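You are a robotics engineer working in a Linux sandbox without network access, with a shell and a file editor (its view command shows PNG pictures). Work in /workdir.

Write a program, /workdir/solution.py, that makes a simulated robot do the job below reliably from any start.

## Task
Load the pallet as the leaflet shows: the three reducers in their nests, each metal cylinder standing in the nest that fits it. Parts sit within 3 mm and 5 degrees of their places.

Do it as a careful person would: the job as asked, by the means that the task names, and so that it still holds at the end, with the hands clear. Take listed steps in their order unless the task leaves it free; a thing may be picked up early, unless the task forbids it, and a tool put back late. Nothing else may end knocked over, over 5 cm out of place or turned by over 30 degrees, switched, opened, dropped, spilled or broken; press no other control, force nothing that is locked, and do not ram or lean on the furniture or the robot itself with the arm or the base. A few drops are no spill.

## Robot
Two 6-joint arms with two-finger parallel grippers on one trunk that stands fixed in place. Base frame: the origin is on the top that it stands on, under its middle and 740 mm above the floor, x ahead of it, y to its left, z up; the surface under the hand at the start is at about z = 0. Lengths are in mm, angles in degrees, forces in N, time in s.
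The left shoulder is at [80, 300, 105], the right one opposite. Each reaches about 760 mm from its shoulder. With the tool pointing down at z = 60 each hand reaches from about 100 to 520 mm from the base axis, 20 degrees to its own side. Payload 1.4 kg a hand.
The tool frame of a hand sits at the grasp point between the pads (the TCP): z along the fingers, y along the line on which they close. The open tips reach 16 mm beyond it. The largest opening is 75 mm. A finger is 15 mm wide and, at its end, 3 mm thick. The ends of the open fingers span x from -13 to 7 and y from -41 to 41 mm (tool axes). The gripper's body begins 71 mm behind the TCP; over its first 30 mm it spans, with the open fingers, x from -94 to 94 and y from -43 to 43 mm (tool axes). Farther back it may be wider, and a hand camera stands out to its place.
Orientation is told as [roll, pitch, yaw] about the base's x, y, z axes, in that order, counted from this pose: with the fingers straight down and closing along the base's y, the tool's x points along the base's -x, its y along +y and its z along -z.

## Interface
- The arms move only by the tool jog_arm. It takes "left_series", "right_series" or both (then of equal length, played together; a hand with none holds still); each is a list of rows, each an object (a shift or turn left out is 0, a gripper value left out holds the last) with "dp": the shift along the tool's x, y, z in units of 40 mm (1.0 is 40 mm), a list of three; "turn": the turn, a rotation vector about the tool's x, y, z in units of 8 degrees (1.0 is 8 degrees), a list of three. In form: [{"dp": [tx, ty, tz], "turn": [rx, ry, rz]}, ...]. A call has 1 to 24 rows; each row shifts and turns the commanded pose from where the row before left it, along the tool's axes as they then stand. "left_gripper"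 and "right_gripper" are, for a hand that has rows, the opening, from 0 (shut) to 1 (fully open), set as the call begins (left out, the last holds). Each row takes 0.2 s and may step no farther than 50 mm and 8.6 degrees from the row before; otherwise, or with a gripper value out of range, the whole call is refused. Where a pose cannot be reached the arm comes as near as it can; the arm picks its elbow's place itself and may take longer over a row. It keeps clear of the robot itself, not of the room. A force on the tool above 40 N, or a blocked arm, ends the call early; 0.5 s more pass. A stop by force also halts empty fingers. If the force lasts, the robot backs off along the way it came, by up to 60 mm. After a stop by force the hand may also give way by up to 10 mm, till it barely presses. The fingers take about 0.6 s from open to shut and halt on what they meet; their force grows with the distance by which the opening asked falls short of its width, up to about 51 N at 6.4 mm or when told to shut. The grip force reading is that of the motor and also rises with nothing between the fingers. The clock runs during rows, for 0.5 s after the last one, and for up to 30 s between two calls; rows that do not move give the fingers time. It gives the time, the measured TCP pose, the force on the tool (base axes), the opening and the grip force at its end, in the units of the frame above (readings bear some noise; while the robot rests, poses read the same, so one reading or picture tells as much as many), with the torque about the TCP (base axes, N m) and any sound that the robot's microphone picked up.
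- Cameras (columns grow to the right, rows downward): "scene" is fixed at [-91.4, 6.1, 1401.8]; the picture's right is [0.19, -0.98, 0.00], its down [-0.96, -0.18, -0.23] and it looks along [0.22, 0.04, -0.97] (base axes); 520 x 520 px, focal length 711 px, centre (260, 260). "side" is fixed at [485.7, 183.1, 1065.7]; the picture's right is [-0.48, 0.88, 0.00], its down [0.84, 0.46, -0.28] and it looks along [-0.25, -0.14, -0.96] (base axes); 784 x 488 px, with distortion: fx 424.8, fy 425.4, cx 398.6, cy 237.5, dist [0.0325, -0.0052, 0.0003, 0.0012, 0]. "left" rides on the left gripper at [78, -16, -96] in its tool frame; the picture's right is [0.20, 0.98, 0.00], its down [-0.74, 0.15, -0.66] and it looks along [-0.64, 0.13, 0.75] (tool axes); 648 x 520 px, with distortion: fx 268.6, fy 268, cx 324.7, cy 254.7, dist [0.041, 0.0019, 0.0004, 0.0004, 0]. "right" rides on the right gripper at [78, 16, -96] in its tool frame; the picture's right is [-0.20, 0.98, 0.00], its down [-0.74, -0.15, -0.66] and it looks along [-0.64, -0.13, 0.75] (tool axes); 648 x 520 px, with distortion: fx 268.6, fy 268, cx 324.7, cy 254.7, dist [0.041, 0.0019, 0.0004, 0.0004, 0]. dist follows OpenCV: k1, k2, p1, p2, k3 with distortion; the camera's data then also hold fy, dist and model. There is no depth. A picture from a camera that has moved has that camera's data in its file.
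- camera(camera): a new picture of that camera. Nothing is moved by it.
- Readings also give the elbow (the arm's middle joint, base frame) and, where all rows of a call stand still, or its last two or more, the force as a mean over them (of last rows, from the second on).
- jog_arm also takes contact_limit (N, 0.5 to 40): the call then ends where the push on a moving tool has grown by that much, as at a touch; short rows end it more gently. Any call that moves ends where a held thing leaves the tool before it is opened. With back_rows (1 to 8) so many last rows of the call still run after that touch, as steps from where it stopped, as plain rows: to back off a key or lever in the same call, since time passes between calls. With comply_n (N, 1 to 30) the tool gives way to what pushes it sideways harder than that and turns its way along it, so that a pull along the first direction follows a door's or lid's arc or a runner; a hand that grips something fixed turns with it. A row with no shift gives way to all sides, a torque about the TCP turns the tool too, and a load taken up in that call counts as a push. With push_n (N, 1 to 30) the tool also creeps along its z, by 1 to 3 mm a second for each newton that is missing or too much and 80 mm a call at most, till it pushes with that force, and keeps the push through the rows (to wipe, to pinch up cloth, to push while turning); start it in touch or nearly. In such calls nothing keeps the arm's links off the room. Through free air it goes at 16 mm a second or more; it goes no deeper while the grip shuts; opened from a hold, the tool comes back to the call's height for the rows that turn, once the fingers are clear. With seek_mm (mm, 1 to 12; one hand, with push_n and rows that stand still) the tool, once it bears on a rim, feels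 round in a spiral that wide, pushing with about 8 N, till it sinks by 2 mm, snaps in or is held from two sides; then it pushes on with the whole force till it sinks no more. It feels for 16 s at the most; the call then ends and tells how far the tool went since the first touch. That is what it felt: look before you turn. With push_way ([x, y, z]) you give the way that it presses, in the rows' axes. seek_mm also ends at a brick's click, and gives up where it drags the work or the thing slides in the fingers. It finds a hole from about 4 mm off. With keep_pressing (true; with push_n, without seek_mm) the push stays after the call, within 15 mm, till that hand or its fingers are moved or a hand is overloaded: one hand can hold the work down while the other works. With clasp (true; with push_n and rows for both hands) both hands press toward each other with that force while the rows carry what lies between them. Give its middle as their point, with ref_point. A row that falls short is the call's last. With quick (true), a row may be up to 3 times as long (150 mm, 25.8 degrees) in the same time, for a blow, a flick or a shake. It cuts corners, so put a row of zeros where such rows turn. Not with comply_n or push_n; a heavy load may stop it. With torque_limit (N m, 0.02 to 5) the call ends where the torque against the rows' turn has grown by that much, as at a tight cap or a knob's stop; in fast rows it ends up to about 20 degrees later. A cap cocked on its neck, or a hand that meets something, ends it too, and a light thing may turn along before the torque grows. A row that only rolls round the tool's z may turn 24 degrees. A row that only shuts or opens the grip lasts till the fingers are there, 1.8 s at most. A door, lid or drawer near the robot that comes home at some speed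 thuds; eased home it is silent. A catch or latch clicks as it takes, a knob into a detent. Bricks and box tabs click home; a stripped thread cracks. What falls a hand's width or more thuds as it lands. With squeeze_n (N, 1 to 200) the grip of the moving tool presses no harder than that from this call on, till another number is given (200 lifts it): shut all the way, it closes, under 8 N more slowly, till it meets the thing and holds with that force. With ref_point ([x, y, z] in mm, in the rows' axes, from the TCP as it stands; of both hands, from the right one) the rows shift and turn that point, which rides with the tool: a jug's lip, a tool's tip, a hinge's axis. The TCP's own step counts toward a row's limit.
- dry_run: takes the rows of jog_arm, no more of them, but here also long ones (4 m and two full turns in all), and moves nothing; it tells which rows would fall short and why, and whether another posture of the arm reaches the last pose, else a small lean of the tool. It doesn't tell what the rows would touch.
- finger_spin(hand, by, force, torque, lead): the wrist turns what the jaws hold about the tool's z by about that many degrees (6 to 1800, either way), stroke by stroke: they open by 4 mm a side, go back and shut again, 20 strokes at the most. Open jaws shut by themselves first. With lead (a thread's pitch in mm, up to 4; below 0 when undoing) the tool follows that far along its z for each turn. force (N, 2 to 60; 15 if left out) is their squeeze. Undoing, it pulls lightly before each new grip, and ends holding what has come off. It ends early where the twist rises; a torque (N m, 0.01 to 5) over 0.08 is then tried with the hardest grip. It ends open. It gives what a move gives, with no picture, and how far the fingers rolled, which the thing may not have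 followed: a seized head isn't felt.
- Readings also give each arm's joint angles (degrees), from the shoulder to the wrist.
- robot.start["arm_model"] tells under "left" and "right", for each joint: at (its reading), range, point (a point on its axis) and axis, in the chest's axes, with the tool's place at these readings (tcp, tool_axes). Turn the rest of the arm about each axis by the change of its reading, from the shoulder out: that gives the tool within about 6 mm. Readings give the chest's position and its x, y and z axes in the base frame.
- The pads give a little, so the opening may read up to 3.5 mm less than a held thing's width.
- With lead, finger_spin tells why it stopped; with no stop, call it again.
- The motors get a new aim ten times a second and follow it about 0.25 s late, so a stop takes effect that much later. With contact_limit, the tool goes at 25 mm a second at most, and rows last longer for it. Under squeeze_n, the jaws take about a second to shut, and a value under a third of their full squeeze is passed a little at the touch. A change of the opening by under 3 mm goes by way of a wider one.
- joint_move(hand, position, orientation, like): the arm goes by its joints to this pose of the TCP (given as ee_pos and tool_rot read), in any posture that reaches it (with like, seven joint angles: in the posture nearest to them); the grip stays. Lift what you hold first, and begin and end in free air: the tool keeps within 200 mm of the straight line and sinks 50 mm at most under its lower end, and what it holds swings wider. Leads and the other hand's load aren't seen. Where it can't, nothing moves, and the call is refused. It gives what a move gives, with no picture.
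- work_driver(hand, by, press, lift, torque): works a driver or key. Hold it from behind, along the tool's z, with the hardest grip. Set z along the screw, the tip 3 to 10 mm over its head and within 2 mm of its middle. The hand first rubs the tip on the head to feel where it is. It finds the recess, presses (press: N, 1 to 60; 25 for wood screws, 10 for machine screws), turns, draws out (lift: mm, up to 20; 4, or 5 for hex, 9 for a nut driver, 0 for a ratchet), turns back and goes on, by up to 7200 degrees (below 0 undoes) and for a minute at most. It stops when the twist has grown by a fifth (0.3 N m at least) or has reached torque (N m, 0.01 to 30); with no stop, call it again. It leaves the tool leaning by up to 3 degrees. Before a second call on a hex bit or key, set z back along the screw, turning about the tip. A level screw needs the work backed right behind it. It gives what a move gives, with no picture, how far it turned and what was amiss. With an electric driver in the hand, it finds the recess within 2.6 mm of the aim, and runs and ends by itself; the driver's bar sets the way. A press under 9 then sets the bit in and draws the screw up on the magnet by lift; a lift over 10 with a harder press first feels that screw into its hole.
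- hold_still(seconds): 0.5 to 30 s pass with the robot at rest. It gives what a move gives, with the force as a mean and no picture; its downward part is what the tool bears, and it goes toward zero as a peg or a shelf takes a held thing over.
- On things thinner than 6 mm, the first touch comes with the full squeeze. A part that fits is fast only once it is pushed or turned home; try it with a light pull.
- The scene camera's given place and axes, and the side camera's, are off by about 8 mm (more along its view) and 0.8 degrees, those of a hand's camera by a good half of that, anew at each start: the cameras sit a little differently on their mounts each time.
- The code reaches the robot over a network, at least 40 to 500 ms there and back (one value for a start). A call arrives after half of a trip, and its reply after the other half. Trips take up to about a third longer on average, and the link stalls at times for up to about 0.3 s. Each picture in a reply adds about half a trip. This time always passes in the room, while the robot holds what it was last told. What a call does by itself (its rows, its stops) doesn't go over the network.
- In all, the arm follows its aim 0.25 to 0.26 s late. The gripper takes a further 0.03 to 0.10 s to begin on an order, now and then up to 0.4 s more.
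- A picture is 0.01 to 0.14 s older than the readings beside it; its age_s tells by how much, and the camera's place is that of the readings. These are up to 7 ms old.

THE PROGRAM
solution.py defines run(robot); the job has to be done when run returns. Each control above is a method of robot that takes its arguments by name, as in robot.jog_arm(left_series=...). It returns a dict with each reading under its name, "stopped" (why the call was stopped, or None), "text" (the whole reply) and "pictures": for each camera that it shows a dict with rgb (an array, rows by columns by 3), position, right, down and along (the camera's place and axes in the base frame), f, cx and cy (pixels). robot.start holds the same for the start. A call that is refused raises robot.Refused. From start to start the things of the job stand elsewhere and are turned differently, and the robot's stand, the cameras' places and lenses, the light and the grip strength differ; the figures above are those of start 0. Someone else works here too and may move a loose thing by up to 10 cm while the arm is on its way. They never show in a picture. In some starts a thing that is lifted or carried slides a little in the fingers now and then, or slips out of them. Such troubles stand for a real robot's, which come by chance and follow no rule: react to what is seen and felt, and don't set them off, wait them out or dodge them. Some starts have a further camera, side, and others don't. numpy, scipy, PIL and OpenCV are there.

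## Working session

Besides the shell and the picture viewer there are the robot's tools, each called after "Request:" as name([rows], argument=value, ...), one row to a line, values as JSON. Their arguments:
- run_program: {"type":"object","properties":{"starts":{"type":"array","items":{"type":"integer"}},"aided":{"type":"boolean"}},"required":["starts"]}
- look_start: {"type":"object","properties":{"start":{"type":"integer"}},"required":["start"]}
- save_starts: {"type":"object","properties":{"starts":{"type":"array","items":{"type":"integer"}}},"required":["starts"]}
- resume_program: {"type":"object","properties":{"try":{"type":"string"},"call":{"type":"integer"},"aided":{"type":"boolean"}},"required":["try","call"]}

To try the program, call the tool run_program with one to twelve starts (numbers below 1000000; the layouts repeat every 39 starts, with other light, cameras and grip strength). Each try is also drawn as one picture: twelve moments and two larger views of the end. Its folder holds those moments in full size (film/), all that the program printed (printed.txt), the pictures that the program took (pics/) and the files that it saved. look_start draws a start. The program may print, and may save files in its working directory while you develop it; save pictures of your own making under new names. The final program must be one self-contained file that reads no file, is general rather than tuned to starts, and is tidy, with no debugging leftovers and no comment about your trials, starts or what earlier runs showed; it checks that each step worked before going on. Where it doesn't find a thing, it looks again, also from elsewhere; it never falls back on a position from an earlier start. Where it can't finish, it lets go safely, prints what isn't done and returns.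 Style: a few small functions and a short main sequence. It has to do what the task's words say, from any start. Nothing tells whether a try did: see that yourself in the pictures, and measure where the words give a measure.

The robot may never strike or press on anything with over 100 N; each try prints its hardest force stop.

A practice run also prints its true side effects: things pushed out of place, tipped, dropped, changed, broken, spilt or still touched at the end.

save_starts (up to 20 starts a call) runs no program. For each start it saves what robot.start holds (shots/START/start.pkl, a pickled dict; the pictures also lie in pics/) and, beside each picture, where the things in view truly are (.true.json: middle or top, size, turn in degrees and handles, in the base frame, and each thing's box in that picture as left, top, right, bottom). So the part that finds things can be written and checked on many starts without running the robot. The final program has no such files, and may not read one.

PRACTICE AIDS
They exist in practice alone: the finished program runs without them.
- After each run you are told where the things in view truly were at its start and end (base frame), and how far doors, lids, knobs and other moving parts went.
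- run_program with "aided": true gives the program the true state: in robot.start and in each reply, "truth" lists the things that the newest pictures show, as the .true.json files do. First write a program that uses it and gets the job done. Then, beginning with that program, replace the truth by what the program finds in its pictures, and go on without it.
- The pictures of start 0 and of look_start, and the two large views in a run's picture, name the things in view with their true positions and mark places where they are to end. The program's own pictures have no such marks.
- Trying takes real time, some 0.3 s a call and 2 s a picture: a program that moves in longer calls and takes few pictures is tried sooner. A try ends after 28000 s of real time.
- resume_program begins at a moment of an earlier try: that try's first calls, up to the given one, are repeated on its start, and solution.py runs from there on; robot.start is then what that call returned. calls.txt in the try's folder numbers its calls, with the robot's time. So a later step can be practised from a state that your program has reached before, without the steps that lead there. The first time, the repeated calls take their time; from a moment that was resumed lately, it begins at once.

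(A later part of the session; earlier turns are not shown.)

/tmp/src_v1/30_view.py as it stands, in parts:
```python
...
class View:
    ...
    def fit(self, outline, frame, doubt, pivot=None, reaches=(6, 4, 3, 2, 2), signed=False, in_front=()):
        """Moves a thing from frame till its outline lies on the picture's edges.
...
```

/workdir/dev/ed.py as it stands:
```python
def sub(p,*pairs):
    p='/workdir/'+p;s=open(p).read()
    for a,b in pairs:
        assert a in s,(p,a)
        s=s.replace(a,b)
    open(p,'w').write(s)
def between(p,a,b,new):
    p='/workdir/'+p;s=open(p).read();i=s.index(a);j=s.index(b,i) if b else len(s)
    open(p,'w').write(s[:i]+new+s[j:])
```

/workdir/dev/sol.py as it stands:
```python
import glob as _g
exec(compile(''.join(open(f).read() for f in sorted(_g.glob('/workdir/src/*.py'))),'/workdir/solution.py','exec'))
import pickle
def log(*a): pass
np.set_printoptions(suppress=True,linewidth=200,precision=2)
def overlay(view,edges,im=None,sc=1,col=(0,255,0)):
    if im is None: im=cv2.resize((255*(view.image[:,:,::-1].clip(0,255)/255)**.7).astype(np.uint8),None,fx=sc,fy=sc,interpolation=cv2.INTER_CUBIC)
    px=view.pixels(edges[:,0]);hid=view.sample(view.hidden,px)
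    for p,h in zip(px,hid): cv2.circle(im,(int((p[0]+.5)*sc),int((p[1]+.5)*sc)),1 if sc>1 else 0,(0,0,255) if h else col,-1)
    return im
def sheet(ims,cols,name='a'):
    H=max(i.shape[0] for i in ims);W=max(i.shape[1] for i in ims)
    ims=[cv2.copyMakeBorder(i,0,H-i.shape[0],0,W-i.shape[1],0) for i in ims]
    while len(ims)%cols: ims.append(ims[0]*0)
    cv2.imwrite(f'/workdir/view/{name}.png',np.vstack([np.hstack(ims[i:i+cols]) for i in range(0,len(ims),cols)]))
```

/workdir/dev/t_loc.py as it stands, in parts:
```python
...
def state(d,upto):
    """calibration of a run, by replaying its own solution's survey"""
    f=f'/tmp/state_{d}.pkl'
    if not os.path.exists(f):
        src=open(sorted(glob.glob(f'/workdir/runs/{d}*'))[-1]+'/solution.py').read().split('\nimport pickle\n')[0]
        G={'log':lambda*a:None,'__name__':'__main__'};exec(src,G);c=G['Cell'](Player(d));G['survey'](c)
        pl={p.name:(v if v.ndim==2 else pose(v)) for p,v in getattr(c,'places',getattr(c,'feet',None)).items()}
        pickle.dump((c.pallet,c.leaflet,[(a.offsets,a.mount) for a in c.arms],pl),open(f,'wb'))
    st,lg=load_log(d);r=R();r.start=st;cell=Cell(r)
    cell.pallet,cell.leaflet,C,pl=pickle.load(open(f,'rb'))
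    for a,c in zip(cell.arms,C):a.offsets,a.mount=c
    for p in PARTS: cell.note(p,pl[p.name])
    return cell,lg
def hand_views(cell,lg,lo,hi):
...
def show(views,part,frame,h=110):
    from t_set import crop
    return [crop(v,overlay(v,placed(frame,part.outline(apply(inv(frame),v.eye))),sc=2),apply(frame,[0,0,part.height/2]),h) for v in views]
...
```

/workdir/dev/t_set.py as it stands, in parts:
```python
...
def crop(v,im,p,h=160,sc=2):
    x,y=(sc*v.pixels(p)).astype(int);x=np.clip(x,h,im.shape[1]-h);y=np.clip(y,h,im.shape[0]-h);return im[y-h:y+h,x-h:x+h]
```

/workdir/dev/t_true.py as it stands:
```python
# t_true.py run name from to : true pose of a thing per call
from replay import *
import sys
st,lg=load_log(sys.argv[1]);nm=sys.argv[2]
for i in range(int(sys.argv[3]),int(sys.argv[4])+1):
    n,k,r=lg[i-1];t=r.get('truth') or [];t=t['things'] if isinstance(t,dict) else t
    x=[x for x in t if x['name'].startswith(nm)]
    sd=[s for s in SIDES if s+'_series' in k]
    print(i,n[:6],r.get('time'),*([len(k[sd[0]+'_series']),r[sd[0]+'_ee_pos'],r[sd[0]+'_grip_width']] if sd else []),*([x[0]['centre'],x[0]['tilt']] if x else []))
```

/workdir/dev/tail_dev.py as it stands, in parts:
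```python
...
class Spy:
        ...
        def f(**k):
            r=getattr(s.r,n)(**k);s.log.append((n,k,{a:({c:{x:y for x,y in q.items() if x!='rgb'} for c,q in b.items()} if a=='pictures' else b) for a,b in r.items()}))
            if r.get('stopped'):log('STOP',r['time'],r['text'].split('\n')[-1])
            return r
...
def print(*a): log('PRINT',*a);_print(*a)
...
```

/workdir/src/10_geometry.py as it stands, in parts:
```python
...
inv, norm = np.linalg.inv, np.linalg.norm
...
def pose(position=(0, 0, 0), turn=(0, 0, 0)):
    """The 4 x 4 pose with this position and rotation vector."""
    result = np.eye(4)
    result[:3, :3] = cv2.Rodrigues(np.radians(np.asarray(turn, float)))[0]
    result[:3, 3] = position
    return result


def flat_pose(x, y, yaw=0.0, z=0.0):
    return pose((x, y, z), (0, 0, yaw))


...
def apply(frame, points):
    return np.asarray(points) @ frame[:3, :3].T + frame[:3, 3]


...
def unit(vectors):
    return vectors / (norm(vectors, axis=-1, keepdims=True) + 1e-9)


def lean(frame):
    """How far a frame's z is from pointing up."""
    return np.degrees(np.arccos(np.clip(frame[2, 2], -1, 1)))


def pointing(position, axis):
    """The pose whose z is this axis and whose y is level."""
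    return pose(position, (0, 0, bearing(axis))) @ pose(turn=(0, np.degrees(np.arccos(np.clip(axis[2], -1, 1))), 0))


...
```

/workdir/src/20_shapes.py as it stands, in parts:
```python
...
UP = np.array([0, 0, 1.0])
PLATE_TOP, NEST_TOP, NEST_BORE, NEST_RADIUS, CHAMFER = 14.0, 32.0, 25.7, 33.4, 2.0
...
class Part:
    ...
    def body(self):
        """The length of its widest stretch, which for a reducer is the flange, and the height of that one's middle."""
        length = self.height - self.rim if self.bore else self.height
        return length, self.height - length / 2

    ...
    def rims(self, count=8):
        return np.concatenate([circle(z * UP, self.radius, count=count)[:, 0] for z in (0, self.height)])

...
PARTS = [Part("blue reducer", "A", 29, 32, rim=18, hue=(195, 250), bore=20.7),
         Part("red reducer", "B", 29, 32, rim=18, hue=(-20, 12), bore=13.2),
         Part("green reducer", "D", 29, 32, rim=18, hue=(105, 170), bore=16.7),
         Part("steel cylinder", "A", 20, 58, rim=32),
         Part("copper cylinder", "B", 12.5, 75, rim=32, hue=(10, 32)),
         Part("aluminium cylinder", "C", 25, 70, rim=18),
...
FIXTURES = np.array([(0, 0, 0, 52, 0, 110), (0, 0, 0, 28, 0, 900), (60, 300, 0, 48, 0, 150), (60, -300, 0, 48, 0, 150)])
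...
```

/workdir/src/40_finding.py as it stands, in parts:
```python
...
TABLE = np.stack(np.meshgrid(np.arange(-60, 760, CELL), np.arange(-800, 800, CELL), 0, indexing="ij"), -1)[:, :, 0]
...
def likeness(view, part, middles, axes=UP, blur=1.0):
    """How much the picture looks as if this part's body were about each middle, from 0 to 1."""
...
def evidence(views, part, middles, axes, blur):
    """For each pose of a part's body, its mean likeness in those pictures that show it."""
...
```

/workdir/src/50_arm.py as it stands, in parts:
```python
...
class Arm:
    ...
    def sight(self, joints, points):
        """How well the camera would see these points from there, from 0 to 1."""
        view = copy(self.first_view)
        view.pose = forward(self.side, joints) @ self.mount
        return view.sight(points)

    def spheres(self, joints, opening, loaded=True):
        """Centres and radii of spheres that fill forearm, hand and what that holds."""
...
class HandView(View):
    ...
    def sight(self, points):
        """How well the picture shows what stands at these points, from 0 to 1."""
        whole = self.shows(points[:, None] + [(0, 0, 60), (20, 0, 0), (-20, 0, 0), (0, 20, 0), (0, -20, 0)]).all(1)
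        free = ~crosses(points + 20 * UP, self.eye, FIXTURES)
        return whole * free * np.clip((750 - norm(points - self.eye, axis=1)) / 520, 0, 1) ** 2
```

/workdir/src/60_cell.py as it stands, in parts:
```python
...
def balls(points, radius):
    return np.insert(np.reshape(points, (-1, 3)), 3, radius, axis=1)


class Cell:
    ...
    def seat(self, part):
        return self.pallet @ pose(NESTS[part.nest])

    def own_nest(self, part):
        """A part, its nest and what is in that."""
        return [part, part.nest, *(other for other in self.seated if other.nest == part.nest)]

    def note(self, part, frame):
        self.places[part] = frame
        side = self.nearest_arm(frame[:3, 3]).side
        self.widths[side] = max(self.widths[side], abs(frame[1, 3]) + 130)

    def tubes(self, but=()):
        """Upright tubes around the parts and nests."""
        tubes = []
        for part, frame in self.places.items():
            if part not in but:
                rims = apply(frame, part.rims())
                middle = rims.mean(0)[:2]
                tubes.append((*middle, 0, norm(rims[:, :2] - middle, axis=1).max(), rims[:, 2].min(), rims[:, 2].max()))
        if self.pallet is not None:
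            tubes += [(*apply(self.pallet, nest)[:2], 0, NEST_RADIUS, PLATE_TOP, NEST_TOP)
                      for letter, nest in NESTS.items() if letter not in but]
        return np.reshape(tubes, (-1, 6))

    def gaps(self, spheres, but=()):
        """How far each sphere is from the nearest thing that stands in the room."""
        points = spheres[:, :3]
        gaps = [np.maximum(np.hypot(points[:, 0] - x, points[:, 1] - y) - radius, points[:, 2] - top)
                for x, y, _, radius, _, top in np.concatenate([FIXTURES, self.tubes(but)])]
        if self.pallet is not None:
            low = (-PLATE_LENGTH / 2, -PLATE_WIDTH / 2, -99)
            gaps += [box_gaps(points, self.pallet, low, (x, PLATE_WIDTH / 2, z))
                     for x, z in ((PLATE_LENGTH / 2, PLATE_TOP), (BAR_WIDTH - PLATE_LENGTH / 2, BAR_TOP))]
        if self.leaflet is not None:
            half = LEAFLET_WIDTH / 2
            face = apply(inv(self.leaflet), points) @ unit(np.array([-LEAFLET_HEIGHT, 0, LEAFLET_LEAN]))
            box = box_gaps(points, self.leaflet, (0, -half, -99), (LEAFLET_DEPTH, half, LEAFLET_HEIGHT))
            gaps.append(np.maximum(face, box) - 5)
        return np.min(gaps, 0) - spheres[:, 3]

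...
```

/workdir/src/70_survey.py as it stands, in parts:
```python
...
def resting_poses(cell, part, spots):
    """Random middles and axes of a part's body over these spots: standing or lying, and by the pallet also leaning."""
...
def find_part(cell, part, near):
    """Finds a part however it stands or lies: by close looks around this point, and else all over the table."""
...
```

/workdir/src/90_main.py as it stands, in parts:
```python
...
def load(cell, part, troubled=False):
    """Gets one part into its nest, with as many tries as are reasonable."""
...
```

```bash
cd /workdir/dev && cat > t_cases.py <<'E'
# locate episodes with their true poses
from t_loc import *
def true_frame(cell,lg,upto,part):
    """true pose in the arms' frame, from the last truth up to this call"""
    nm=part.name.split()[0];x=pal=None
    for n,k,r in lg[:upto]:
        t=r.get('truth') or [];t=t['things'] if isinstance(t,dict) else t
        for y in t:
            if y['name'].startswith(nm):x=y
            if y['name'].startswith('loading'):pal=y
    X=cell.pallet@inv(flat_pose(*pal['centre'][:2],pal['yaw']))
    return apply(X,x['centre']),x
CASES=[('017_start13','steel',49,56),('017_start10','steel',49,59),('017_start16','steel',47,55),('016_start4','steel',48,56),
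('016_start10','blue',90,101),('017_start10','steel',372,381),('017_start10','brass',574,583),('017_start14','copper',192,201),('017_start14','copper',235,244),
('017_start14','alum',325,334),('017_start15','red',92,101),('017_start15','red',122,131),('017_start15','red',141,150),('017_start15','red',160,169),('017_start17','red',88,96),('017_start6','blue',62,70),('017_start6','red',118,126),
('017_start13','steel',153,162),('017_start13','steel',186,194),('017_start13','steel',263,272),('017_start13','steel',289,298)]
def case(i):
    d,nm,lo,hi=CASES[i];cell,lg=state(d,lo);part=[p for p in PARTS if p.name.startswith(nm)][0]
    if lo>60 :
        for p in PARTS[:PARTS.index(part)]: cell.note(p,cell.seat(p));cell.seated.append(p)
    cell.places.pop(part);views=hand_views(cell,lg,lo,hi)[-4:]
    c,x=true_frame(cell,lg,hi,part)
    return cell,part,views,c,x
if __name__=='__main__':
    from t_set import crop
    ims=[]
    for i in map(int,sys.argv[1:]):
        cell,part,views,c,x=case(i);print(i,CASES[i],len(views),c,x['tilt'],[round(v.sight(c[None]*(1,1,0))[0],2) for v in views])
        ims+=[crop(v,overlay(v,np.zeros((0,3,3)),sc=2),c,110) for v in views]
    sheet(ims,8)
E
OMP_NUM_THREADS=1 python t_cases.py 0 1 2 3 11 12 7 6
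```

```text
0 ('017_start13', 'steel', 49, 56) 4 [494.84  -1.32  29.  ] 0 [np.float64(0.64), np.float64(0.73), np.float64(0.68), np.float64(0.74)]
1 ('017_start10', 'steel', 49, 59) 4 [ 495.9  -165.68   29.  ] 0 [np.float64(0.72), np.float64(0.75), np.float64(0.74), np.float64(0.57)]
2 ('017_start16', 'steel', 47, 55) 4 [ 535.26 -325.18   29.  ] 0 [np.float64(0.72), np.float64(0.64), np.float64(0.69), np.float64(0.77)]
3 ('016_start4', 'steel', 48, 56) 4 [ 517.05 -294.53   29.  ] 0 [np.float64(0.82), np.float64(0.73), np.float64(0.62), np.float64(0.74)]
11 ('017_start15', 'red', 122, 131) 4 [361.58 182.1   16.  ] 180 [np.float64(0.68), np.float64(0.0), np.float64(0.7), np.float64(0.0)]
12 ('017_start15', 'red', 141, 150) 4 [361.58 182.1   16.  ] 180 [np.float64(0.6), np.float64(0.49), np.float64(0.58), np.float64(0.57)]
7 ('017_start14', 'copper', 192, 201) 4 [ 454.34 -115.37   13.  ] 90 [np.float64(0.8), np.float64(0.71), np.float64(0.7), np.float64(0.65)]
6 ('017_start10', 'brass', 574, 583) 4 [310.47 106.04  16.  ] 90 [np.float64(0.57), np.float64(0.6), np.float64(0.65), np.float64(0.68)]
```

View /workdir/view/a.png

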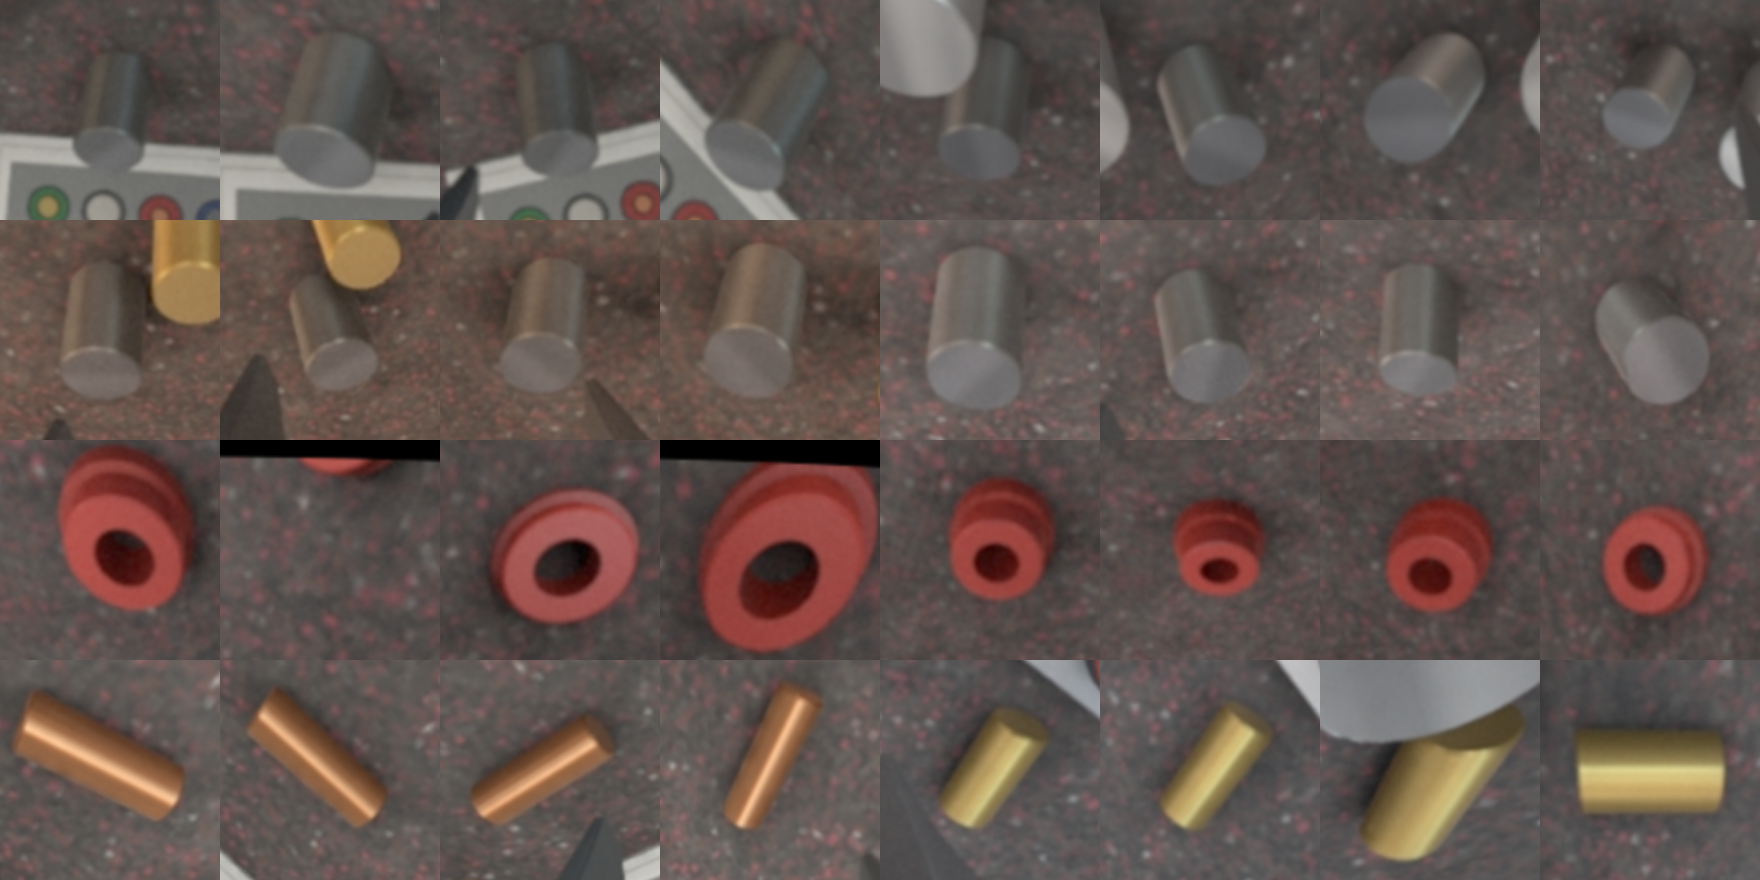

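```bash
cd /workdir/dev && cat ed.py && python - <<'E'
from ed import *
between('70_survey','def locate(cell','def find_part(cell','''def likely_poses(cell, part, views, spots):
    """The poses over these spots in which the pictures best show a part; good ones are varied and tried again."""
    middles, axes = resting_poses(cell, part, spots)
    length, height = part.body
    for spread, count in ((4, 80), (4, 60), (3, 40), (2, 30), (2, 20), (1, 12), (0, 8)):
        lowest = middles[:, 2] - part.radius * norm(axes[:, :2], axis=1) - length / 2 * abs(axes[:, 2])
        room = cell.gaps(balls(middles, min(part.radius, length / 2)), cell.own_nest(part))
        middles, axes = (values[(lowest > -10) & (room > -8)] for values in (middles, axes))
        scores, best = evidence(views, part, middles, axes, blur=max(spread / 2, 1)), []
        for _ in range(count):
            best.append(scores.argmax())
            scores[norm(middles - middles[best[-1]], axis=1) + 25 * norm(np.cross(axes, axes[best[-1]]), axis=1) < 14] = -1
        changes = cell.random.normal(size=(2, 200, count, 3)) * spread * np.linspace(0, 1, 200)[:, None, None]
        middles, axes = (middles[best] + changes[0]).reshape(-1, 3), unit(axes[best] + changes[1] / 25).reshape(-1, 3)
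    return [pointing(middle, axis * np.copysign(1, axis[2])) @ pose(-height * UP) for middle, axis in zip(middles[:8], axes)]


def confirm(cell, part, views, frame):
    """Fits a part to all these pictures from near this pose; gives the share of its edges that they show, and the pose."""
    in_front, middle = cell.tubes(but=cell.own_nest(part)), pose(part.height / 2 * UP)
    for doubt in (2, 1):
        for view in views:
            frame = view.fit(part.all_edges, frame, doubt * np.array([1, 1, 1, 2, 2, 0.01]), frame @ middle, (2 * doubt, 2), in_front=in_front).frame
    fits = [view.fit(part.all_edges, frame, (0.5, 0.5, 0.5, 0.3, 0.3, 0.01), frame @ middle, (2, 2), in_front=in_front) for view in views]
    return sum(fit.count for fit in fits) / (sum(fit.count / max(fit.share, 0.01) for fit in fits) + 20), frame


def locate(cell, part, views, spots):
    """How well these close pictures show a part in any pose over these spots, and that pose."""
    frames = likely_poses(cell, part, views, spots)
    if part.bore:
        frames += [frame @ pose(2 * pivot * UP, (0, 180, 0)) for frame in frames for pivot in (part.height / 2, part.body[1])]
    results = [confirm(cell, part, views, frame) for frame in frames]
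    share, frame = max(results, key=lambda result: result[0])
    log("locate", share, frame[:3, 3], frame[:3, 2])
    global RESULTS
    RESULTS = results
    return share, pose((*frame[:2, 3], 0)) if lean(frame) < 10 and frame[2, 3] < 10 else frame


''')
E
cat > t_loc2.py <<'E'
from t_cases import *
import sol
for i in (list(map(int,sys.argv[1:])) or range(len(CASES))):
    cell,part,views,c,x=case(i);spots=TABLE.reshape(-1,3)
    near=c*(1,1,0) if i<17 else np.array({17:(401,-111,0),18:(205,67,0),19:(190,50,0),20:(190,40,0)}[i],float)
    t=time.time();s,f=locate(cell,part,views,spots[norm(spots-near,axis=1)<130])
    d=lambda f:norm((apply(f,[0,0,part.height/2])-c)[:2])
    res=sorted(sol.RESULTS,key=lambda r:-r[0])
    bad=[r for r in res if d(r[1])>12 or abs((lean(r[1]) if part.bore else min(lean(r[1]),180-lean(r[1])))-(x['tilt'] if part.bore else min(x['tilt'],180-x['tilt'])))>20]
    print(i,*CASES[i][:2],f'share {s:.2f} off {d(f):.0f} z {apply(res[0][1],[0,0,part.height/2])[2]-c[2]:.0f} lean {lean(res[0][1]):.0f}/{x["tilt"]} | best wrong {bad[0][0]:.2f} off {d(bad[0][1]):.0f} lean {lean(bad[0][1]):.0f} | {time.time()-t:.1f}s',flush=True)
E
OMP_NUM_THREADS=1 python t_loc2.py
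```

```text
def sub(p,*pairs):
    p='/workdir/'+p;s=open(p).read()
    for a,b in pairs:
        assert a in s,(p,a)
        s=s.replace(a,b)
    open(p,'w').write(s)
def between(p,a,b,new):
    p='/workdir/'+p;s=open(p).read();i=s.index(a);j=s.index(b,i) if b else len(s)
    open(p,'w').write(s[:i]+new+s[j:])Traceback (most recent call last):
  File "<stdin>", line 2, in <module>
  File "/workdir/dev/ed.py", line 8, in between
    p='/workdir/'+p;s=open(p).read();i=s.index(a);j=s.index(b,i) if b else len(s)
                      ~~~~^^^
FileNotFoundError: [Errno 2] No such file or directory: '/workdir/70_survey'
Traceback (most recent call last):
  File "/workdir/dev/t_loc2.py", line 8, in <module>
    res=sorted(sol.RESULTS,key=lambda r:-r[0])
               ^^^^^^^^^^^
AttributeError: module 'sol' has no attribute 'RESULTS'
```

```bash
cd /workdir/dev && python - <<'E'
from ed import *
between('src/70_survey.py','def locate(cell','def find_part(cell','''def likely_poses(cell, part, views, spots):
    """The poses over these spots in which the pictures best show a part; good ones are varied and tried again."""
    middles, axes = resting_poses(cell, part, spots)
    length, height = part.body
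    for spread, count in ((4, 80), (4, 60), (3, 40), (2, 30), (2, 20), (1, 12), (0, 8)):
        lowest = middles[:, 2] - part.radius * norm(axes[:, :2], axis=1) - length / 2 * abs(axes[:, 2])
        room = cell.gaps(balls(middles, min(part.radius, length / 2)), cell.own_nest(part))
        middles, axes = (values[(lowest > -10) & (room > -8)] for values in (middles, axes))
        scores, best = evidence(views, part, middles, axes, blur=max(spread / 2, 1)), []
        for _ in range(count):
            best.append(scores.argmax())
            scores[norm(middles - middles[best[-1]], axis=1) + 25 * norm(np.cross(axes, axes[best[-1]]), axis=1) < 14] = -1
        changes = cell.random.normal(size=(2, 200, count, 3)) * spread * np.linspace(0, 1, 200)[:, None, None]
        middles, axes = (middles[best] + changes[0]).reshape(-1, 3), unit(axes[best] + changes[1] / 25).reshape(-1, 3)
    return [pointing(middle, axis * np.copysign(1, axis[2])) @ pose(-height * UP) for middle, axis in zip(middles[:8], axes)]


def confirm(cell, part, views, frame):
    """Fits a part to all these pictures from near this pose; gives the share of its edges that they show, and the pose."""
    in_front, middle = cell.tubes(but=cell.own_nest(part)), pose(part.height / 2 * UP)
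    for doubt in (2, 1):
        for view in views:
            frame = view.fit(part.all_edges, frame, doubt * np.array([1, 1, 1, 2, 2, 0.01]), frame @ middle, (2 * doubt, 2), in_front=in_front).frame
    fits = [view.fit(part.all_edges, frame, (0.5, 0.5, 0.5, 0.3, 0.3, 0.01), frame @ middle, (2, 2), in_front=in_front) for view in views]
    return sum(fit.count for fit in fits) / (sum(fit.count / max(fit.share, 0.01) for fit in fits) + 20), frame


def locate(cell, part, views, spots):
    """How well these close pictures show a part in any pose over these spots, and that pose."""
    frames = likely_poses(cell, part, views, spots)
    if part.bore:
        frames += [frame @ pose(2 * pivot * UP, (0, 180, 0)) for frame in frames for pivot in (part.height / 2, part.body[1])]
    results = [confirm(cell, part, views, frame) for frame in frames]
    share, frame = max(results, key=lambda result: result[0])
    log("locate", share, frame[:3, 3], frame[:3, 2])
    global RESULTS
    RESULTS = results
    return share, pose((*frame[:2, 3], 0)) if lean(frame) < 10 and frame[2, 3] < 10 else frame


''')
E
OMP_NUM_THREADS=1 python t_loc2.py
```

```text
0 017_start13 steel share 0.48 off 3 z 0 lean 0/0 | best wrong 0.37 off 116 lean 50 | 2.0s
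1 017_start10 steel share 0.30 off 128 z -5 lean 91/0 | best wrong 0.30 off 128 lean 91 | 2.5s
2 017_start16 steel share 0.61 off 5 z -4 lean 1/0 | best wrong 0.25 off 6 lean 31 | 2.1s
3 016_start4 steel share 0.69 off 5 z -1 lean 1/0 | best wrong 0.27 off 125 lean 89 | 2.7s
4 016_start10 blue share 0.48 off 5 z -0 lean 78/77 | best wrong 0.36 off 5 lean 103 | 4.3s
5 017_start10 steel share 0.51 off 8 z -4 lean 3/0 | best wrong 0.21 off 126 lean 83 | 2.5s
6 017_start10 brass share 0.61 off 2 z 2 lean 89/90 | best wrong 0.31 off 134 lean 57 | 3.4s
7 017_start14 copper share 0.41 off 7 z -0 lean 78/90 | best wrong 0.39 off 9 lean 68 | 2.1s
8 017_start14 copper share 0.59 off 2 z -3 lean 89/90 | best wrong 0.35 off 3 lean 69 | 2.6s
9 017_start14 alum share 0.37 off 6 z -7 lean 90/90 | best wrong 0.26 off 122 lean 86 | 3.6s
10 017_start15 red share 0.49 off 8 z -4 lean 1/0 | best wrong 0.33 off 13 lean 164 | 4.8s
11 017_start15 red share 0.48 off 8 z -0 lean 179/180 | best wrong 0.31 off 12 lean 15 | 4.0s
12 017_start15 red share 0.65 off 6 z 4 lean 177/180 | best wrong 0.34 off 12 lean 157 | 4.9s
13 017_start15 red share 0.40 off 6 z 2 lean 175/180 | best wrong 0.33 off 9 lean 17 | 4.8s
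14 017_start17 red share 0.57 off 5 z -1 lean 2/0 | best wrong 0.37 off 4 lean 178 | 4.8s
15 017_start6 blue share 0.68 off 1 z -2 lean 1/0 | best wrong 0.40 off 1 lean 178 | 5.0s
16 017_start6 red share 0.42 off 6 z 0 lean 14/0 | best wrong 0.40 off 6 lean 165 | 5.6s
17 017_start13 steel share 0.22 off 156 z -6 lean 91/0 | best wrong 0.22 off 156 lean 91 | 3.2s
18 017_start13 steel share 0.28 off 310 z 16 lean 33/0 | best wrong 0.28 off 310 lean 33 | 8.5s
19 017_start13 steel share 0.41 off 318 z 16 lean 44/0 | best wrong 0.41 off 318 lean 44 | 9.2s
20 017_start13 steel share 0.30 off 318 z 17 lean 40/0 | best wrong 0.30 off 318 lean 40 | 9.2s
```

```bash
cd /workdir/dev && cat > t_loc3.py <<'E'
from t_cases import *
import sol
F='/tmp/cands.pkl';C=pickle.load(open(F,'rb')) if os.path.exists(F) else {}
def variant(cell,part,views,frame,edges,turn,rounds):
    in_front, middle = cell.tubes(but=cell.own_nest(part)), pose(part.height / 2 * UP)
    for r in range(rounds):
        t=turn if r==0 else 1
        fits=[view.fit(edges, frame, (3,3,3,t,t,0.01), frame @ middle, (5,3,2), in_front=in_front) for view in views]
        w=np.array([f.count*f.share**2 for f in fits])+1e-9
        m=np.average([f.frame@middle for f in fits],0,w)
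        frame=pointing(m[:3,3],unit(m[:3,2]))@inv(middle)
    return sum(fit.count for fit in fits) / (sum(fit.count / max(fit.share, 0.01) for fit in fits) + 20), frame
for i in (list(map(int,sys.argv[1:])) or range(len(CASES))):
    cell,part,views,c,x=case(i);spots=TABLE.reshape(-1,3)
    near=c*(1,1,0) if i<17 else np.array({17:(401,-111,0),18:(205,67,0),19:(190,50,0),20:(190,40,0)}[i],float)
    if i not in C:
        C[i]=likely_poses(cell,part,views,spots[norm(spots-near,axis=1)<130]);pickle.dump(C,open(F,'wb'))
    frames=list(C[i])
    if part.bore: frames += [frame @ pose(2 * pivot * UP, (0, 180, 0)) for frame in frames for pivot in (part.height / 2, part.body[1])]
    d=lambda f:norm((apply(f,[0,0,part.height/2])-c)[:2])
    dl=lambda f:abs((lean(f) if part.bore else min(lean(f),180-lean(f)))-(x['tilt'] if part.bore else min(x['tilt'],180-x['tilt'])))
    ok=lambda f:d(f)<12 and dl(f)<20
    out=f'{i} {CASES[i][1]} rank {[k for k,f in enumerate(frames) if ok(f)][:2]}'
    for edges,turn,rounds in ((part.all_edges,4,1),(part.all_edges,5,2),(part.outline,5,2)):
        res=sorted([variant(cell,part,views,f,edges,turn,rounds) for f in frames],key=lambda r:-r[0])
        g=[r for r in res if ok(r[1])];b=[r for r in res if not ok(r[1])]
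        out+=f' | {g[0][0] if g else 0:.2f} ({dl(g[0][1]) if g else 0:.0f}) vs {b[0][0]:.2f}'
    print(out,flush=True)
E
OMP_NUM_THREADS=1 python t_loc3.py
```

```text
0 steel rank [2] | 0.56 (0) vs 0.55 | 0.56 (0) vs 0.59 | 0.57 (0) vs 0.49
1 steel rank [0, 4] | 0.64 (1) vs 0.30 | 0.65 (1) vs 0.29 | 0.68 (1) vs 0.26
2 steel rank [0, 1] | 0.72 (1) vs 0.31 | 0.73 (1) vs 0.30 | 0.77 (2) vs 0.33
3 steel rank [0, 2] | 0.68 (1) vs 0.36 | 0.68 (1) vs 0.32 | 0.75 (2) vs 0.36
4 blue rank [0, 1] | 0.56 (0) vs 0.41 | 0.56 (1) vs 0.41 | 0.80 (0) vs 0.45
5 steel rank [0, 3] | 0.62 (1) vs 0.26 | 0.65 (1) vs 0.28 | 0.69 (2) vs 0.30
6 brass rank [0, 4] | 0.68 (0) vs 0.41 | 0.70 (0) vs 0.38 | 0.71 (0) vs 0.46
7 copper rank [0, 1] | 0.73 (1) vs 0.45 | 0.73 (1) vs 0.46 | 0.83 (0) vs 0.49
8 copper rank [0, 1] | 0.65 (1) vs 0.38 | 0.65 (1) vs 0.38 | 0.70 (0) vs 0.43
9 alum rank [0, 2] | 0.78 (0) vs 0.37 | 0.79 (0) vs 0.37 | 0.87 (1) vs 0.44
10 red rank [0, 4] | 0.60 (1) vs 0.39 | 0.61 (2) vs 0.36 | 0.87 (1) vs 0.58
11 red rank [8, 9] | 0.64 (2) vs 0.45 | 0.62 (2) vs 0.52 | 0.73 (1) vs 0.47
12 red rank [8, 9] | 0.66 (1) vs 0.38 | 0.67 (2) vs 0.40 | 0.83 (2) vs 0.54
13 red rank [8, 9] | 0.66 (2) vs 0.39 | 0.66 (2) vs 0.39 | 0.82 (1) vs 0.44
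14 red rank [0, 1] | 0.67 (2) vs 0.42 | 0.67 (2) vs 0.42 | 0.90 (1) vs 0.52
15 blue rank [0, 1] | 0.69 (1) vs 0.43 | 0.69 (1) vs 0.43 | 0.87 (1) vs 0.41
16 red rank [0, 1] | 0.66 (4) vs 0.49 | 0.61 (2) vs 0.48 | 0.86 (0) vs 0.64
17 steel rank [] | 0.00 (0) vs 0.29 | 0.00 (0) vs 0.29 | 0.00 (0) vs 0.36
18 steel rank [] | 0.00 (0) vs 0.35 | 0.00 (0) vs 0.34 | 0.00 (0) vs 0.42
19 steel rank [] | 0.00 (0) vs 0.41 | 0.00 (0) vs 0.42 | 0.00 (0) vs 0.55
20 steel rank [] | 0.00 (0) vs 0.51 | 0.00 (0) vs 0.39 | 0.00 (0) vs 0.50
```

```bash
cd /workdir/dev && cat > t_loc4.py <<'E'
import sys;A=sys.argv[1:];sys.argv[1:]=['1']
from t_loc3 import *
ims=[]
for i in map(int,A):
    cell,part,views,c,x=case(i)
    res=sorted([variant(cell,part,views,f,part.outline,5,2) for f in C[i]],key=lambda r:-r[0])
    for s,f in res[:2]:
        m=apply(f,[0,0,part.height/2])
        print(i,s,m,f[:3,2],apply(inv(cell.pallet),m),cell.gaps(balls(apply(f,part.rims()),0)).min(),[round(likeness(v,part,m[None],f[:3,2])[0],2) for v in views]);ims+=show(views,part,f)
sheet(ims,8)
E
OMP_NUM_THREADS=1 python t_loc4.py 0 18 19 20
```

```text
1 steel rank [0, 4] | 0.64 (1) vs 0.30 | 0.65 (1) vs 0.29 | 0.68 (1) vs 0.26
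0 0.5661971830985916 [497.35   0.31  27.47] [ 0. -0.  1.] [ -36.98 -298.22   27.47] 36.2681144417852 [np.float64(0.39), np.float64(0.63), np.float64(0.45), np.float64(0.48)]
0 0.4857142857142857 [ 437.07 -101.12   22.9 ] [-0.72  0.34  0.6 ] [-130.56 -226.36   22.9 ] -7.73732042472648 [np.float64(0.47), np.float64(0.0), np.float64(0.47), np.float64(0.0)]
18 0.4179566563467492 [188.11  56.64  47.69] [0.64 0.16 0.75] [55.54  2.18 47.69] -18.321504635431953 [np.float64(0.4), np.float64(0.36), np.float64(0.74), np.float64(0.64)]
18 0.3815261044176707 [184.37  57.24  45.02] [-0.49  0.2   0.85] [56.58  5.83 45.02] -21.363549197679124 [np.float64(0.75), np.float64(0.49), np.float64(0.32), np.float64(0.3)]
19 0.5487364620938628 [182.34  59.22  44.66] [-0.62  0.34  0.71] [58.79  7.6  44.66] -20.913465853872207 [np.float64(0.31), np.float64(0.63), np.float64(0.71), np.float64(0.73)]
19 0.5283018867924528 [173.14  71.24  57.14] [-0.61  0.32  0.73] [71.81 15.32 57.14] -8.611623217249807 [np.float64(0.26), np.float64(0.67), np.float64(0.76), np.float64(0.71)]
20 0.5 [176.2   52.88  40.54] [-0.05 -0.48  0.87] [53.22 14.45 40.54] -25.792268750470466 [np.float64(0.81), np.float64(0.46), np.float64(0.4), np.float64(0.22)]
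20 0.46037735849056605 [181.9   55.89  45.02] [-0.6  -0.03  0.8 ] [55.54  8.44 45.02] -21.26656482369399 [np.float64(0.22), np.float64(0.53), np.float64(0.74), np.float64(0.32)]
```

View /workdir/view/a.png

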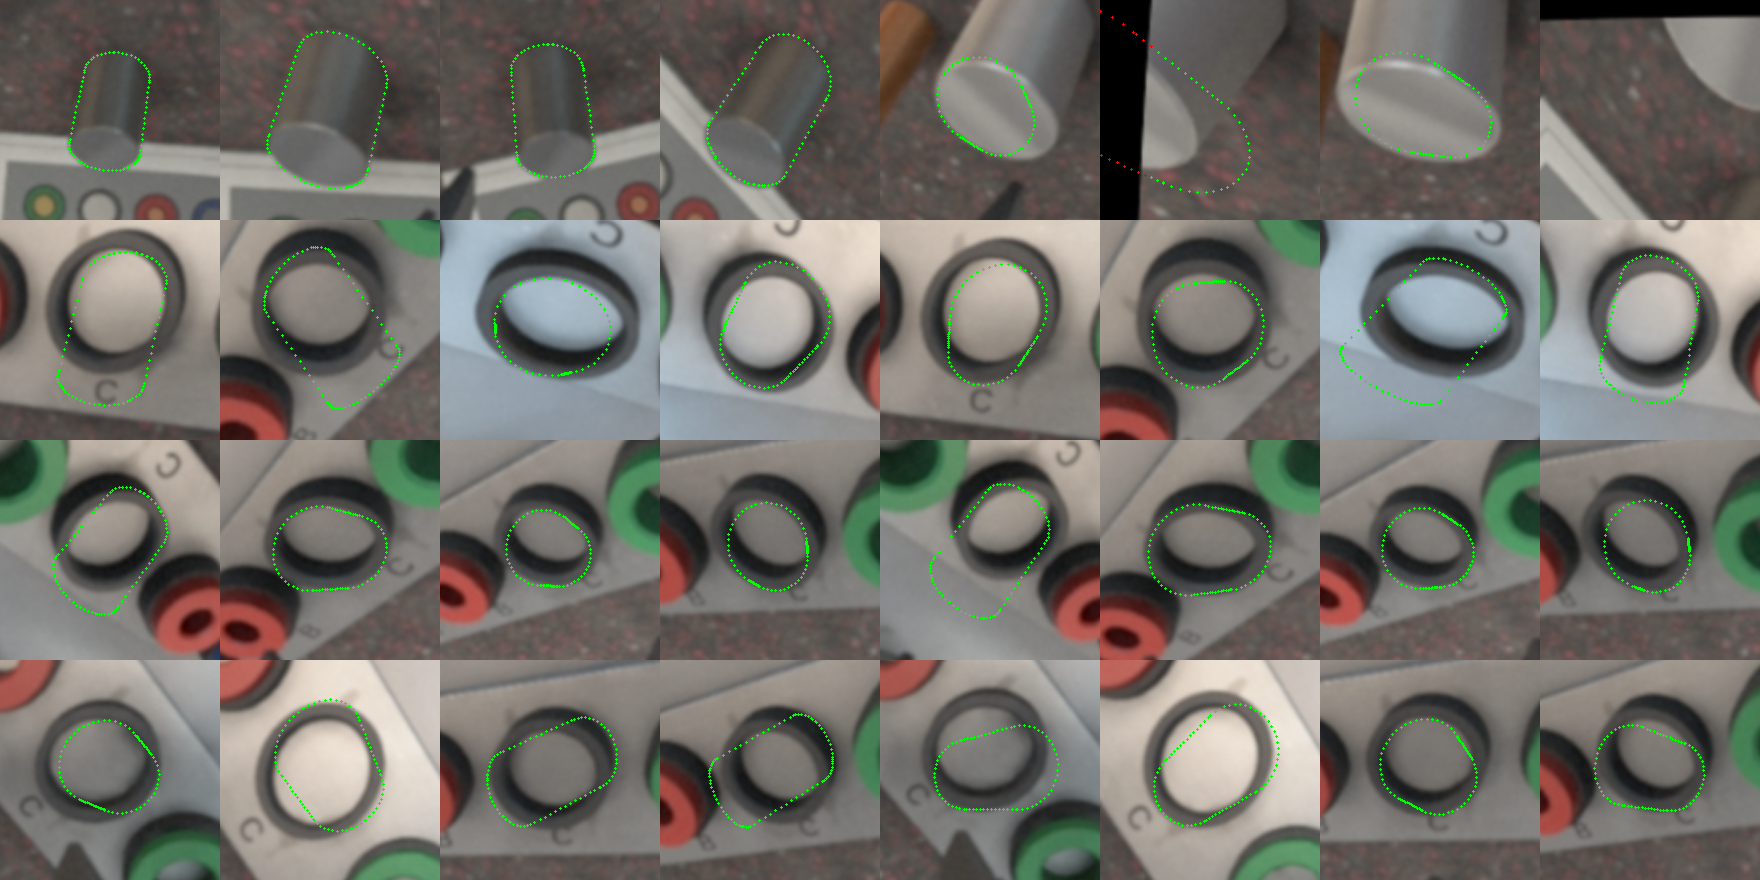

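```bash
cd /workdir/dev && python - <<'E'
from ed import *
between('src/70_survey.py','def confirm(cell','def find_part(cell','''def confirm(cell, part, views, frame):
    """Fits a part to these pictures from near this pose; gives the pose, and a score that is high if all show its
    outline there and if it could rest so."""
    middle = pose(part.height / 2 * UP)
    for turn in (5, 1):
        fits = [view.fit(part.outline, frame, (3, 3, 3, turn, turn, 0.01), frame @ middle, (5, 3, 2), in_front=cell.tubes([part]))
                for view in views]
        mean = np.average([fit.frame @ middle for fit in fits], 0, [fit.count * fit.share ** 2 + 1e-9 for fit in fits])
        frame = pointing(mean[:3, 3], unit(mean[:3, 2])) @ inv(middle)
    shares = [fit.share for fit in fits if fit.count > 10 * fit.share > 0]
    score = np.prod(shares) ** (1 / len(shares)) if len(shares) > 1 else 0
    depth = -cell.gaps(balls(apply(frame, np.linspace(*part.rims(12).reshape(2, -1, 3), 6)), 0), [part]).min()
    return score - 0.1 * (16 < lean(frame) % 90 < 74) - max(depth - 4, 0) / 30, frame


def locate(cell, part, views, spots):
    """The best score of a part in any pose over these spots in close pictures, and that pose."""
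    frames = likely_poses(cell, part, views, spots)
    if part.bore:
        frames += [frame @ pose(2 * pivot * UP, (0, 180, 0)) for frame in frames for pivot in (part.height / 2, part.body[1])]
    results = [confirm(cell, part, views, frame) for frame in frames]
    score, frame = max(results, key=lambda result: result[0])
    log("locate", score, frame[:3, 3], frame[:3, 2])
    global RESULTS
    RESULTS = results
    return score, pose((*frame[:2, 3], 0)) if lean(frame) < 10 and frame[2, 3] < 10 else frame


''')
sub('src/70_survey.py',("min(part.radius, length / 2)), cell.own_nest(part))","min(part.radius, length / 2)), [part])"))
sub('src/60_cell.py',("""                tubes.append((*middle, 0, norm(rims[:, :2] - middle, axis=1).max(), rims[:, 2].min(), rims[:, 2].max()))""",
"""                radius = norm(rims[:, :2] - middle, axis=1).max()
                tubes.append((*middle, part.bore * (lean(frame) < 5), radius, rims[:, 2].min(), rims[:, 2].max()))"""),
("[:2], 0, NEST_RADIUS, PLATE_TOP","[:2], NEST_BORE, NEST_RADIUS, PLATE_TOP"),
("""        points = spheres[:, :3]
        gaps = [np.maximum(np.hypot(points[:, 0] - x, points[:, 1] - y) - radius, points[:, 2] - top)
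                for x, y, _, radius, _, top in np.concatenate([FIXTURES, self.tubes(but)])]
""","""        points, gaps = spheres[:, :3], []
        for x, y, inner, outer, _, top in np.concatenate([FIXTURES, self.tubes(but)]):
            distance = np.hypot(points[:, 0] - x, points[:, 1] - y)
            gaps.append(np.maximum(np.maximum(distance - outer, (inner or -outer) - distance), points[:, 2] - top))
"""))
sub('dev/t_cases.py',("('017_start13','steel',153,162)","('017_start13','steel',153,162)"),("('017_start13','steel',289,298)]","('017_start13','steel',289,298),('015_start10','green',150,212),('015_start7','copper',245,312)]"),
("views=hand_views(cell,lg,lo,hi)[-4:]\n    c,x=true_frame(cell,lg,hi,part)","views=hand_views(cell,lg,lo,hi)\n    c,x=true_frame(cell,lg,hi,part)\n    views=views[-4:] if i<21 else sorted(views,key=lambda v:-v.sight(c[None]*(1,1,0))[0])[:4]"))
sub('dev/t_loc2.py',("if i<17 else","if not 17<=i<21 else"))
E
OMP_NUM_THREADS=1 python t_loc2.py
```

```text
0 017_start13 steel share 0.59 off 3 z -1 lean 0/0 | best wrong 0.40 off 115 lean 53 | 2.0s
1 017_start10 steel share 0.70 off 7 z -2 lean 1/0 | best wrong 0.25 off 129 lean 91 | 2.4s
2 017_start16 steel share 0.82 off 5 z -3 lean 2/0 | best wrong 0.25 off 4 lean 34 | 2.0s
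3 016_start4 steel share 0.79 off 6 z -1 lean 2/0 | best wrong 0.33 off 127 lean 86 | 2.6s
4 016_start10 blue share 0.84 off 4 z 0 lean 77/77 | best wrong 0.47 off 4 lean 103 | 3.8s
5 017_start10 steel share 0.69 off 7 z -3 lean 2/0 | best wrong 0.24 off 127 lean 87 | 2.5s
6 017_start10 brass share 0.65 off 1 z -1 lean 90/90 | best wrong 0.32 off 3 lean 60 | 3.4s
7 017_start14 copper share 0.87 off 6 z -3 lean 90/90 | best wrong 0.40 off 6 lean 68 | 2.1s
8 017_start14 copper share 0.73 off 3 z -3 lean 90/90 | best wrong 0.33 off 0 lean 65 | 2.5s
9 017_start14 alum share 0.92 off 5 z 0 lean 91/90 | best wrong 0.36 off 6 lean 62 | 3.3s
10 017_start15 red share 0.93 off 8 z -3 lean 1/0 | best wrong 0.55 off 10 lean 174 | 3.5s
11 017_start15 red share 0.79 off 9 z -2 lean 179/180 | best wrong 0.44 off 8 lean 12 | 3.1s
12 017_start15 red share 0.89 off 6 z 1 lean 178/180 | best wrong 0.51 off 6 lean 15 | 3.6s
13 017_start15 red share 0.87 off 7 z -1 lean 179/180 | best wrong 0.44 off 6 lean 6 | 3.5s
14 017_start17 red share 0.95 off 5 z -1 lean 1/0 | best wrong 0.50 off 5 lean 178 | 3.8s
15 017_start6 blue share 0.92 off 2 z -0 lean 1/0 | best wrong 0.38 off 2 lean 176 | 4.0s
16 017_start6 red share 0.92 off 5 z -1 lean 0/0 | best wrong 0.62 off 5 lean 165 | 4.5s
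17 017_start13 steel share 0.37 off 153 z 1 lean 1/0 | best wrong 0.37 off 153 lean 1 | 3.1s
18 017_start13 steel share 0.34 off 311 z 18 lean 40/0 | best wrong 0.34 off 311 lean 40 | 8.5s
19 017_start13 steel share 0.44 off 317 z 14 lean 46/0 | best wrong 0.44 off 317 lean 46 | 9.5s
20 017_start13 steel share 0.28 off 315 z -4 lean 86/0 | best wrong 0.28 off 315 lean 86 | 9.7s
21 015_start10 green share 0.62 off 3 z -1 lean 9/19 | best wrong 0.57 off 7 lean 155 | 8.3s
22 015_start7 copper share 0.65 off 12 z -3 lean 75/90 | best wrong 0.41 off 13 lean 85 | 2.4s
```

```bash
cd /workdir/dev && OMP_NUM_THREADS=1 python t_true.py 015_start10 green 140 215 | grep -E "camera" | cut -c1-80 | head -40; cat > t_loc5.py <<'E'
from t_cases import *
import sol
ims=[]
for i in map(int,sys.argv[1:]):
    cell,part,views,c,x=case(i);spots=TABLE.reshape(-1,3)
    locate(cell,part,views,spots[norm(spots-c*(1,1,0),axis=1)<130])
    for s,f in sorted(sol.RESULTS,key=lambda r:-r[0])[:4]:
        print(round(s,2),apply(f,[0,0,16]),c,lean(f));ims+=show(views,part,f)
sheet(ims,8)
E
OMP_NUM_THREADS=1 python t_loc5.py 21
```

```text
140 camera None [336.0, 377.0, 16.0] 0
145 camera None [202.0, -73.0, 130.0] 1
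153 camera None [209.0, -74.0, 39.0] 19
155 camera None [209.0, -74.0, 39.0] 19
157 camera None [209.0, -74.0, 39.0] 19
159 camera None [209.0, -74.0, 39.0] 19
161 camera None [209.0, -74.0, 39.0] 19
163 camera None [209.0, -74.0, 39.0] 19
166 camera None [209.0, -74.0, 39.0] 19
168 camera None [209.0, -74.0, 39.0] 19
170 camera None [209.0, -74.0, 39.0] 19
172 camera None [209.0, -74.0, 39.0] 19
174 camera None [209.0, -74.0, 39.0] 19
176 camera None [209.0, -74.0, 39.0] 19
179 camera None [209.0, -74.0, 39.0] 19
181 camera None [209.0, -74.0, 39.0] 19
183 camera None [209.0, -74.0, 39.0] 19
185 camera None [209.0, -74.0, 39.0] 19
188 camera None [209.0, -74.0, 39.0] 19
190 camera None [209.0, -74.0, 39.0] 19
192 camera None [209.0, -74.0, 39.0] 19
194 camera None [209.0, -74.0, 39.0] 19
197 camera None [209.0, -74.0, 39.0] 19
199 camera None [209.0, -74.0, 39.0] 19
201 camera None [209.0, -74.0, 39.0] 19
203 camera None [209.0, -74.0, 39.0] 19
206 camera None [209.0, -74.0, 39.0] 19
208 camera None [209.0, -74.0, 39.0] 19
210 camera None [209.0, -74.0, 39.0] 19
212 camera None [209.0, -74.0, 39.0] 19
0.62 [217.47 -68.81  38.29] [220.42 -67.51  39.  ] 9.434002807595133
0.57 [214.71 -71.51  57.19] [220.42 -67.51  39.  ] 154.8269531330574
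0.55 [220.26 -68.84  39.84] [220.42 -67.51  39.  ] 20.606824316833105
0.55 [218.38 -70.94  39.54] [220.42 -67.51  39.  ] 7.124570490781754
```

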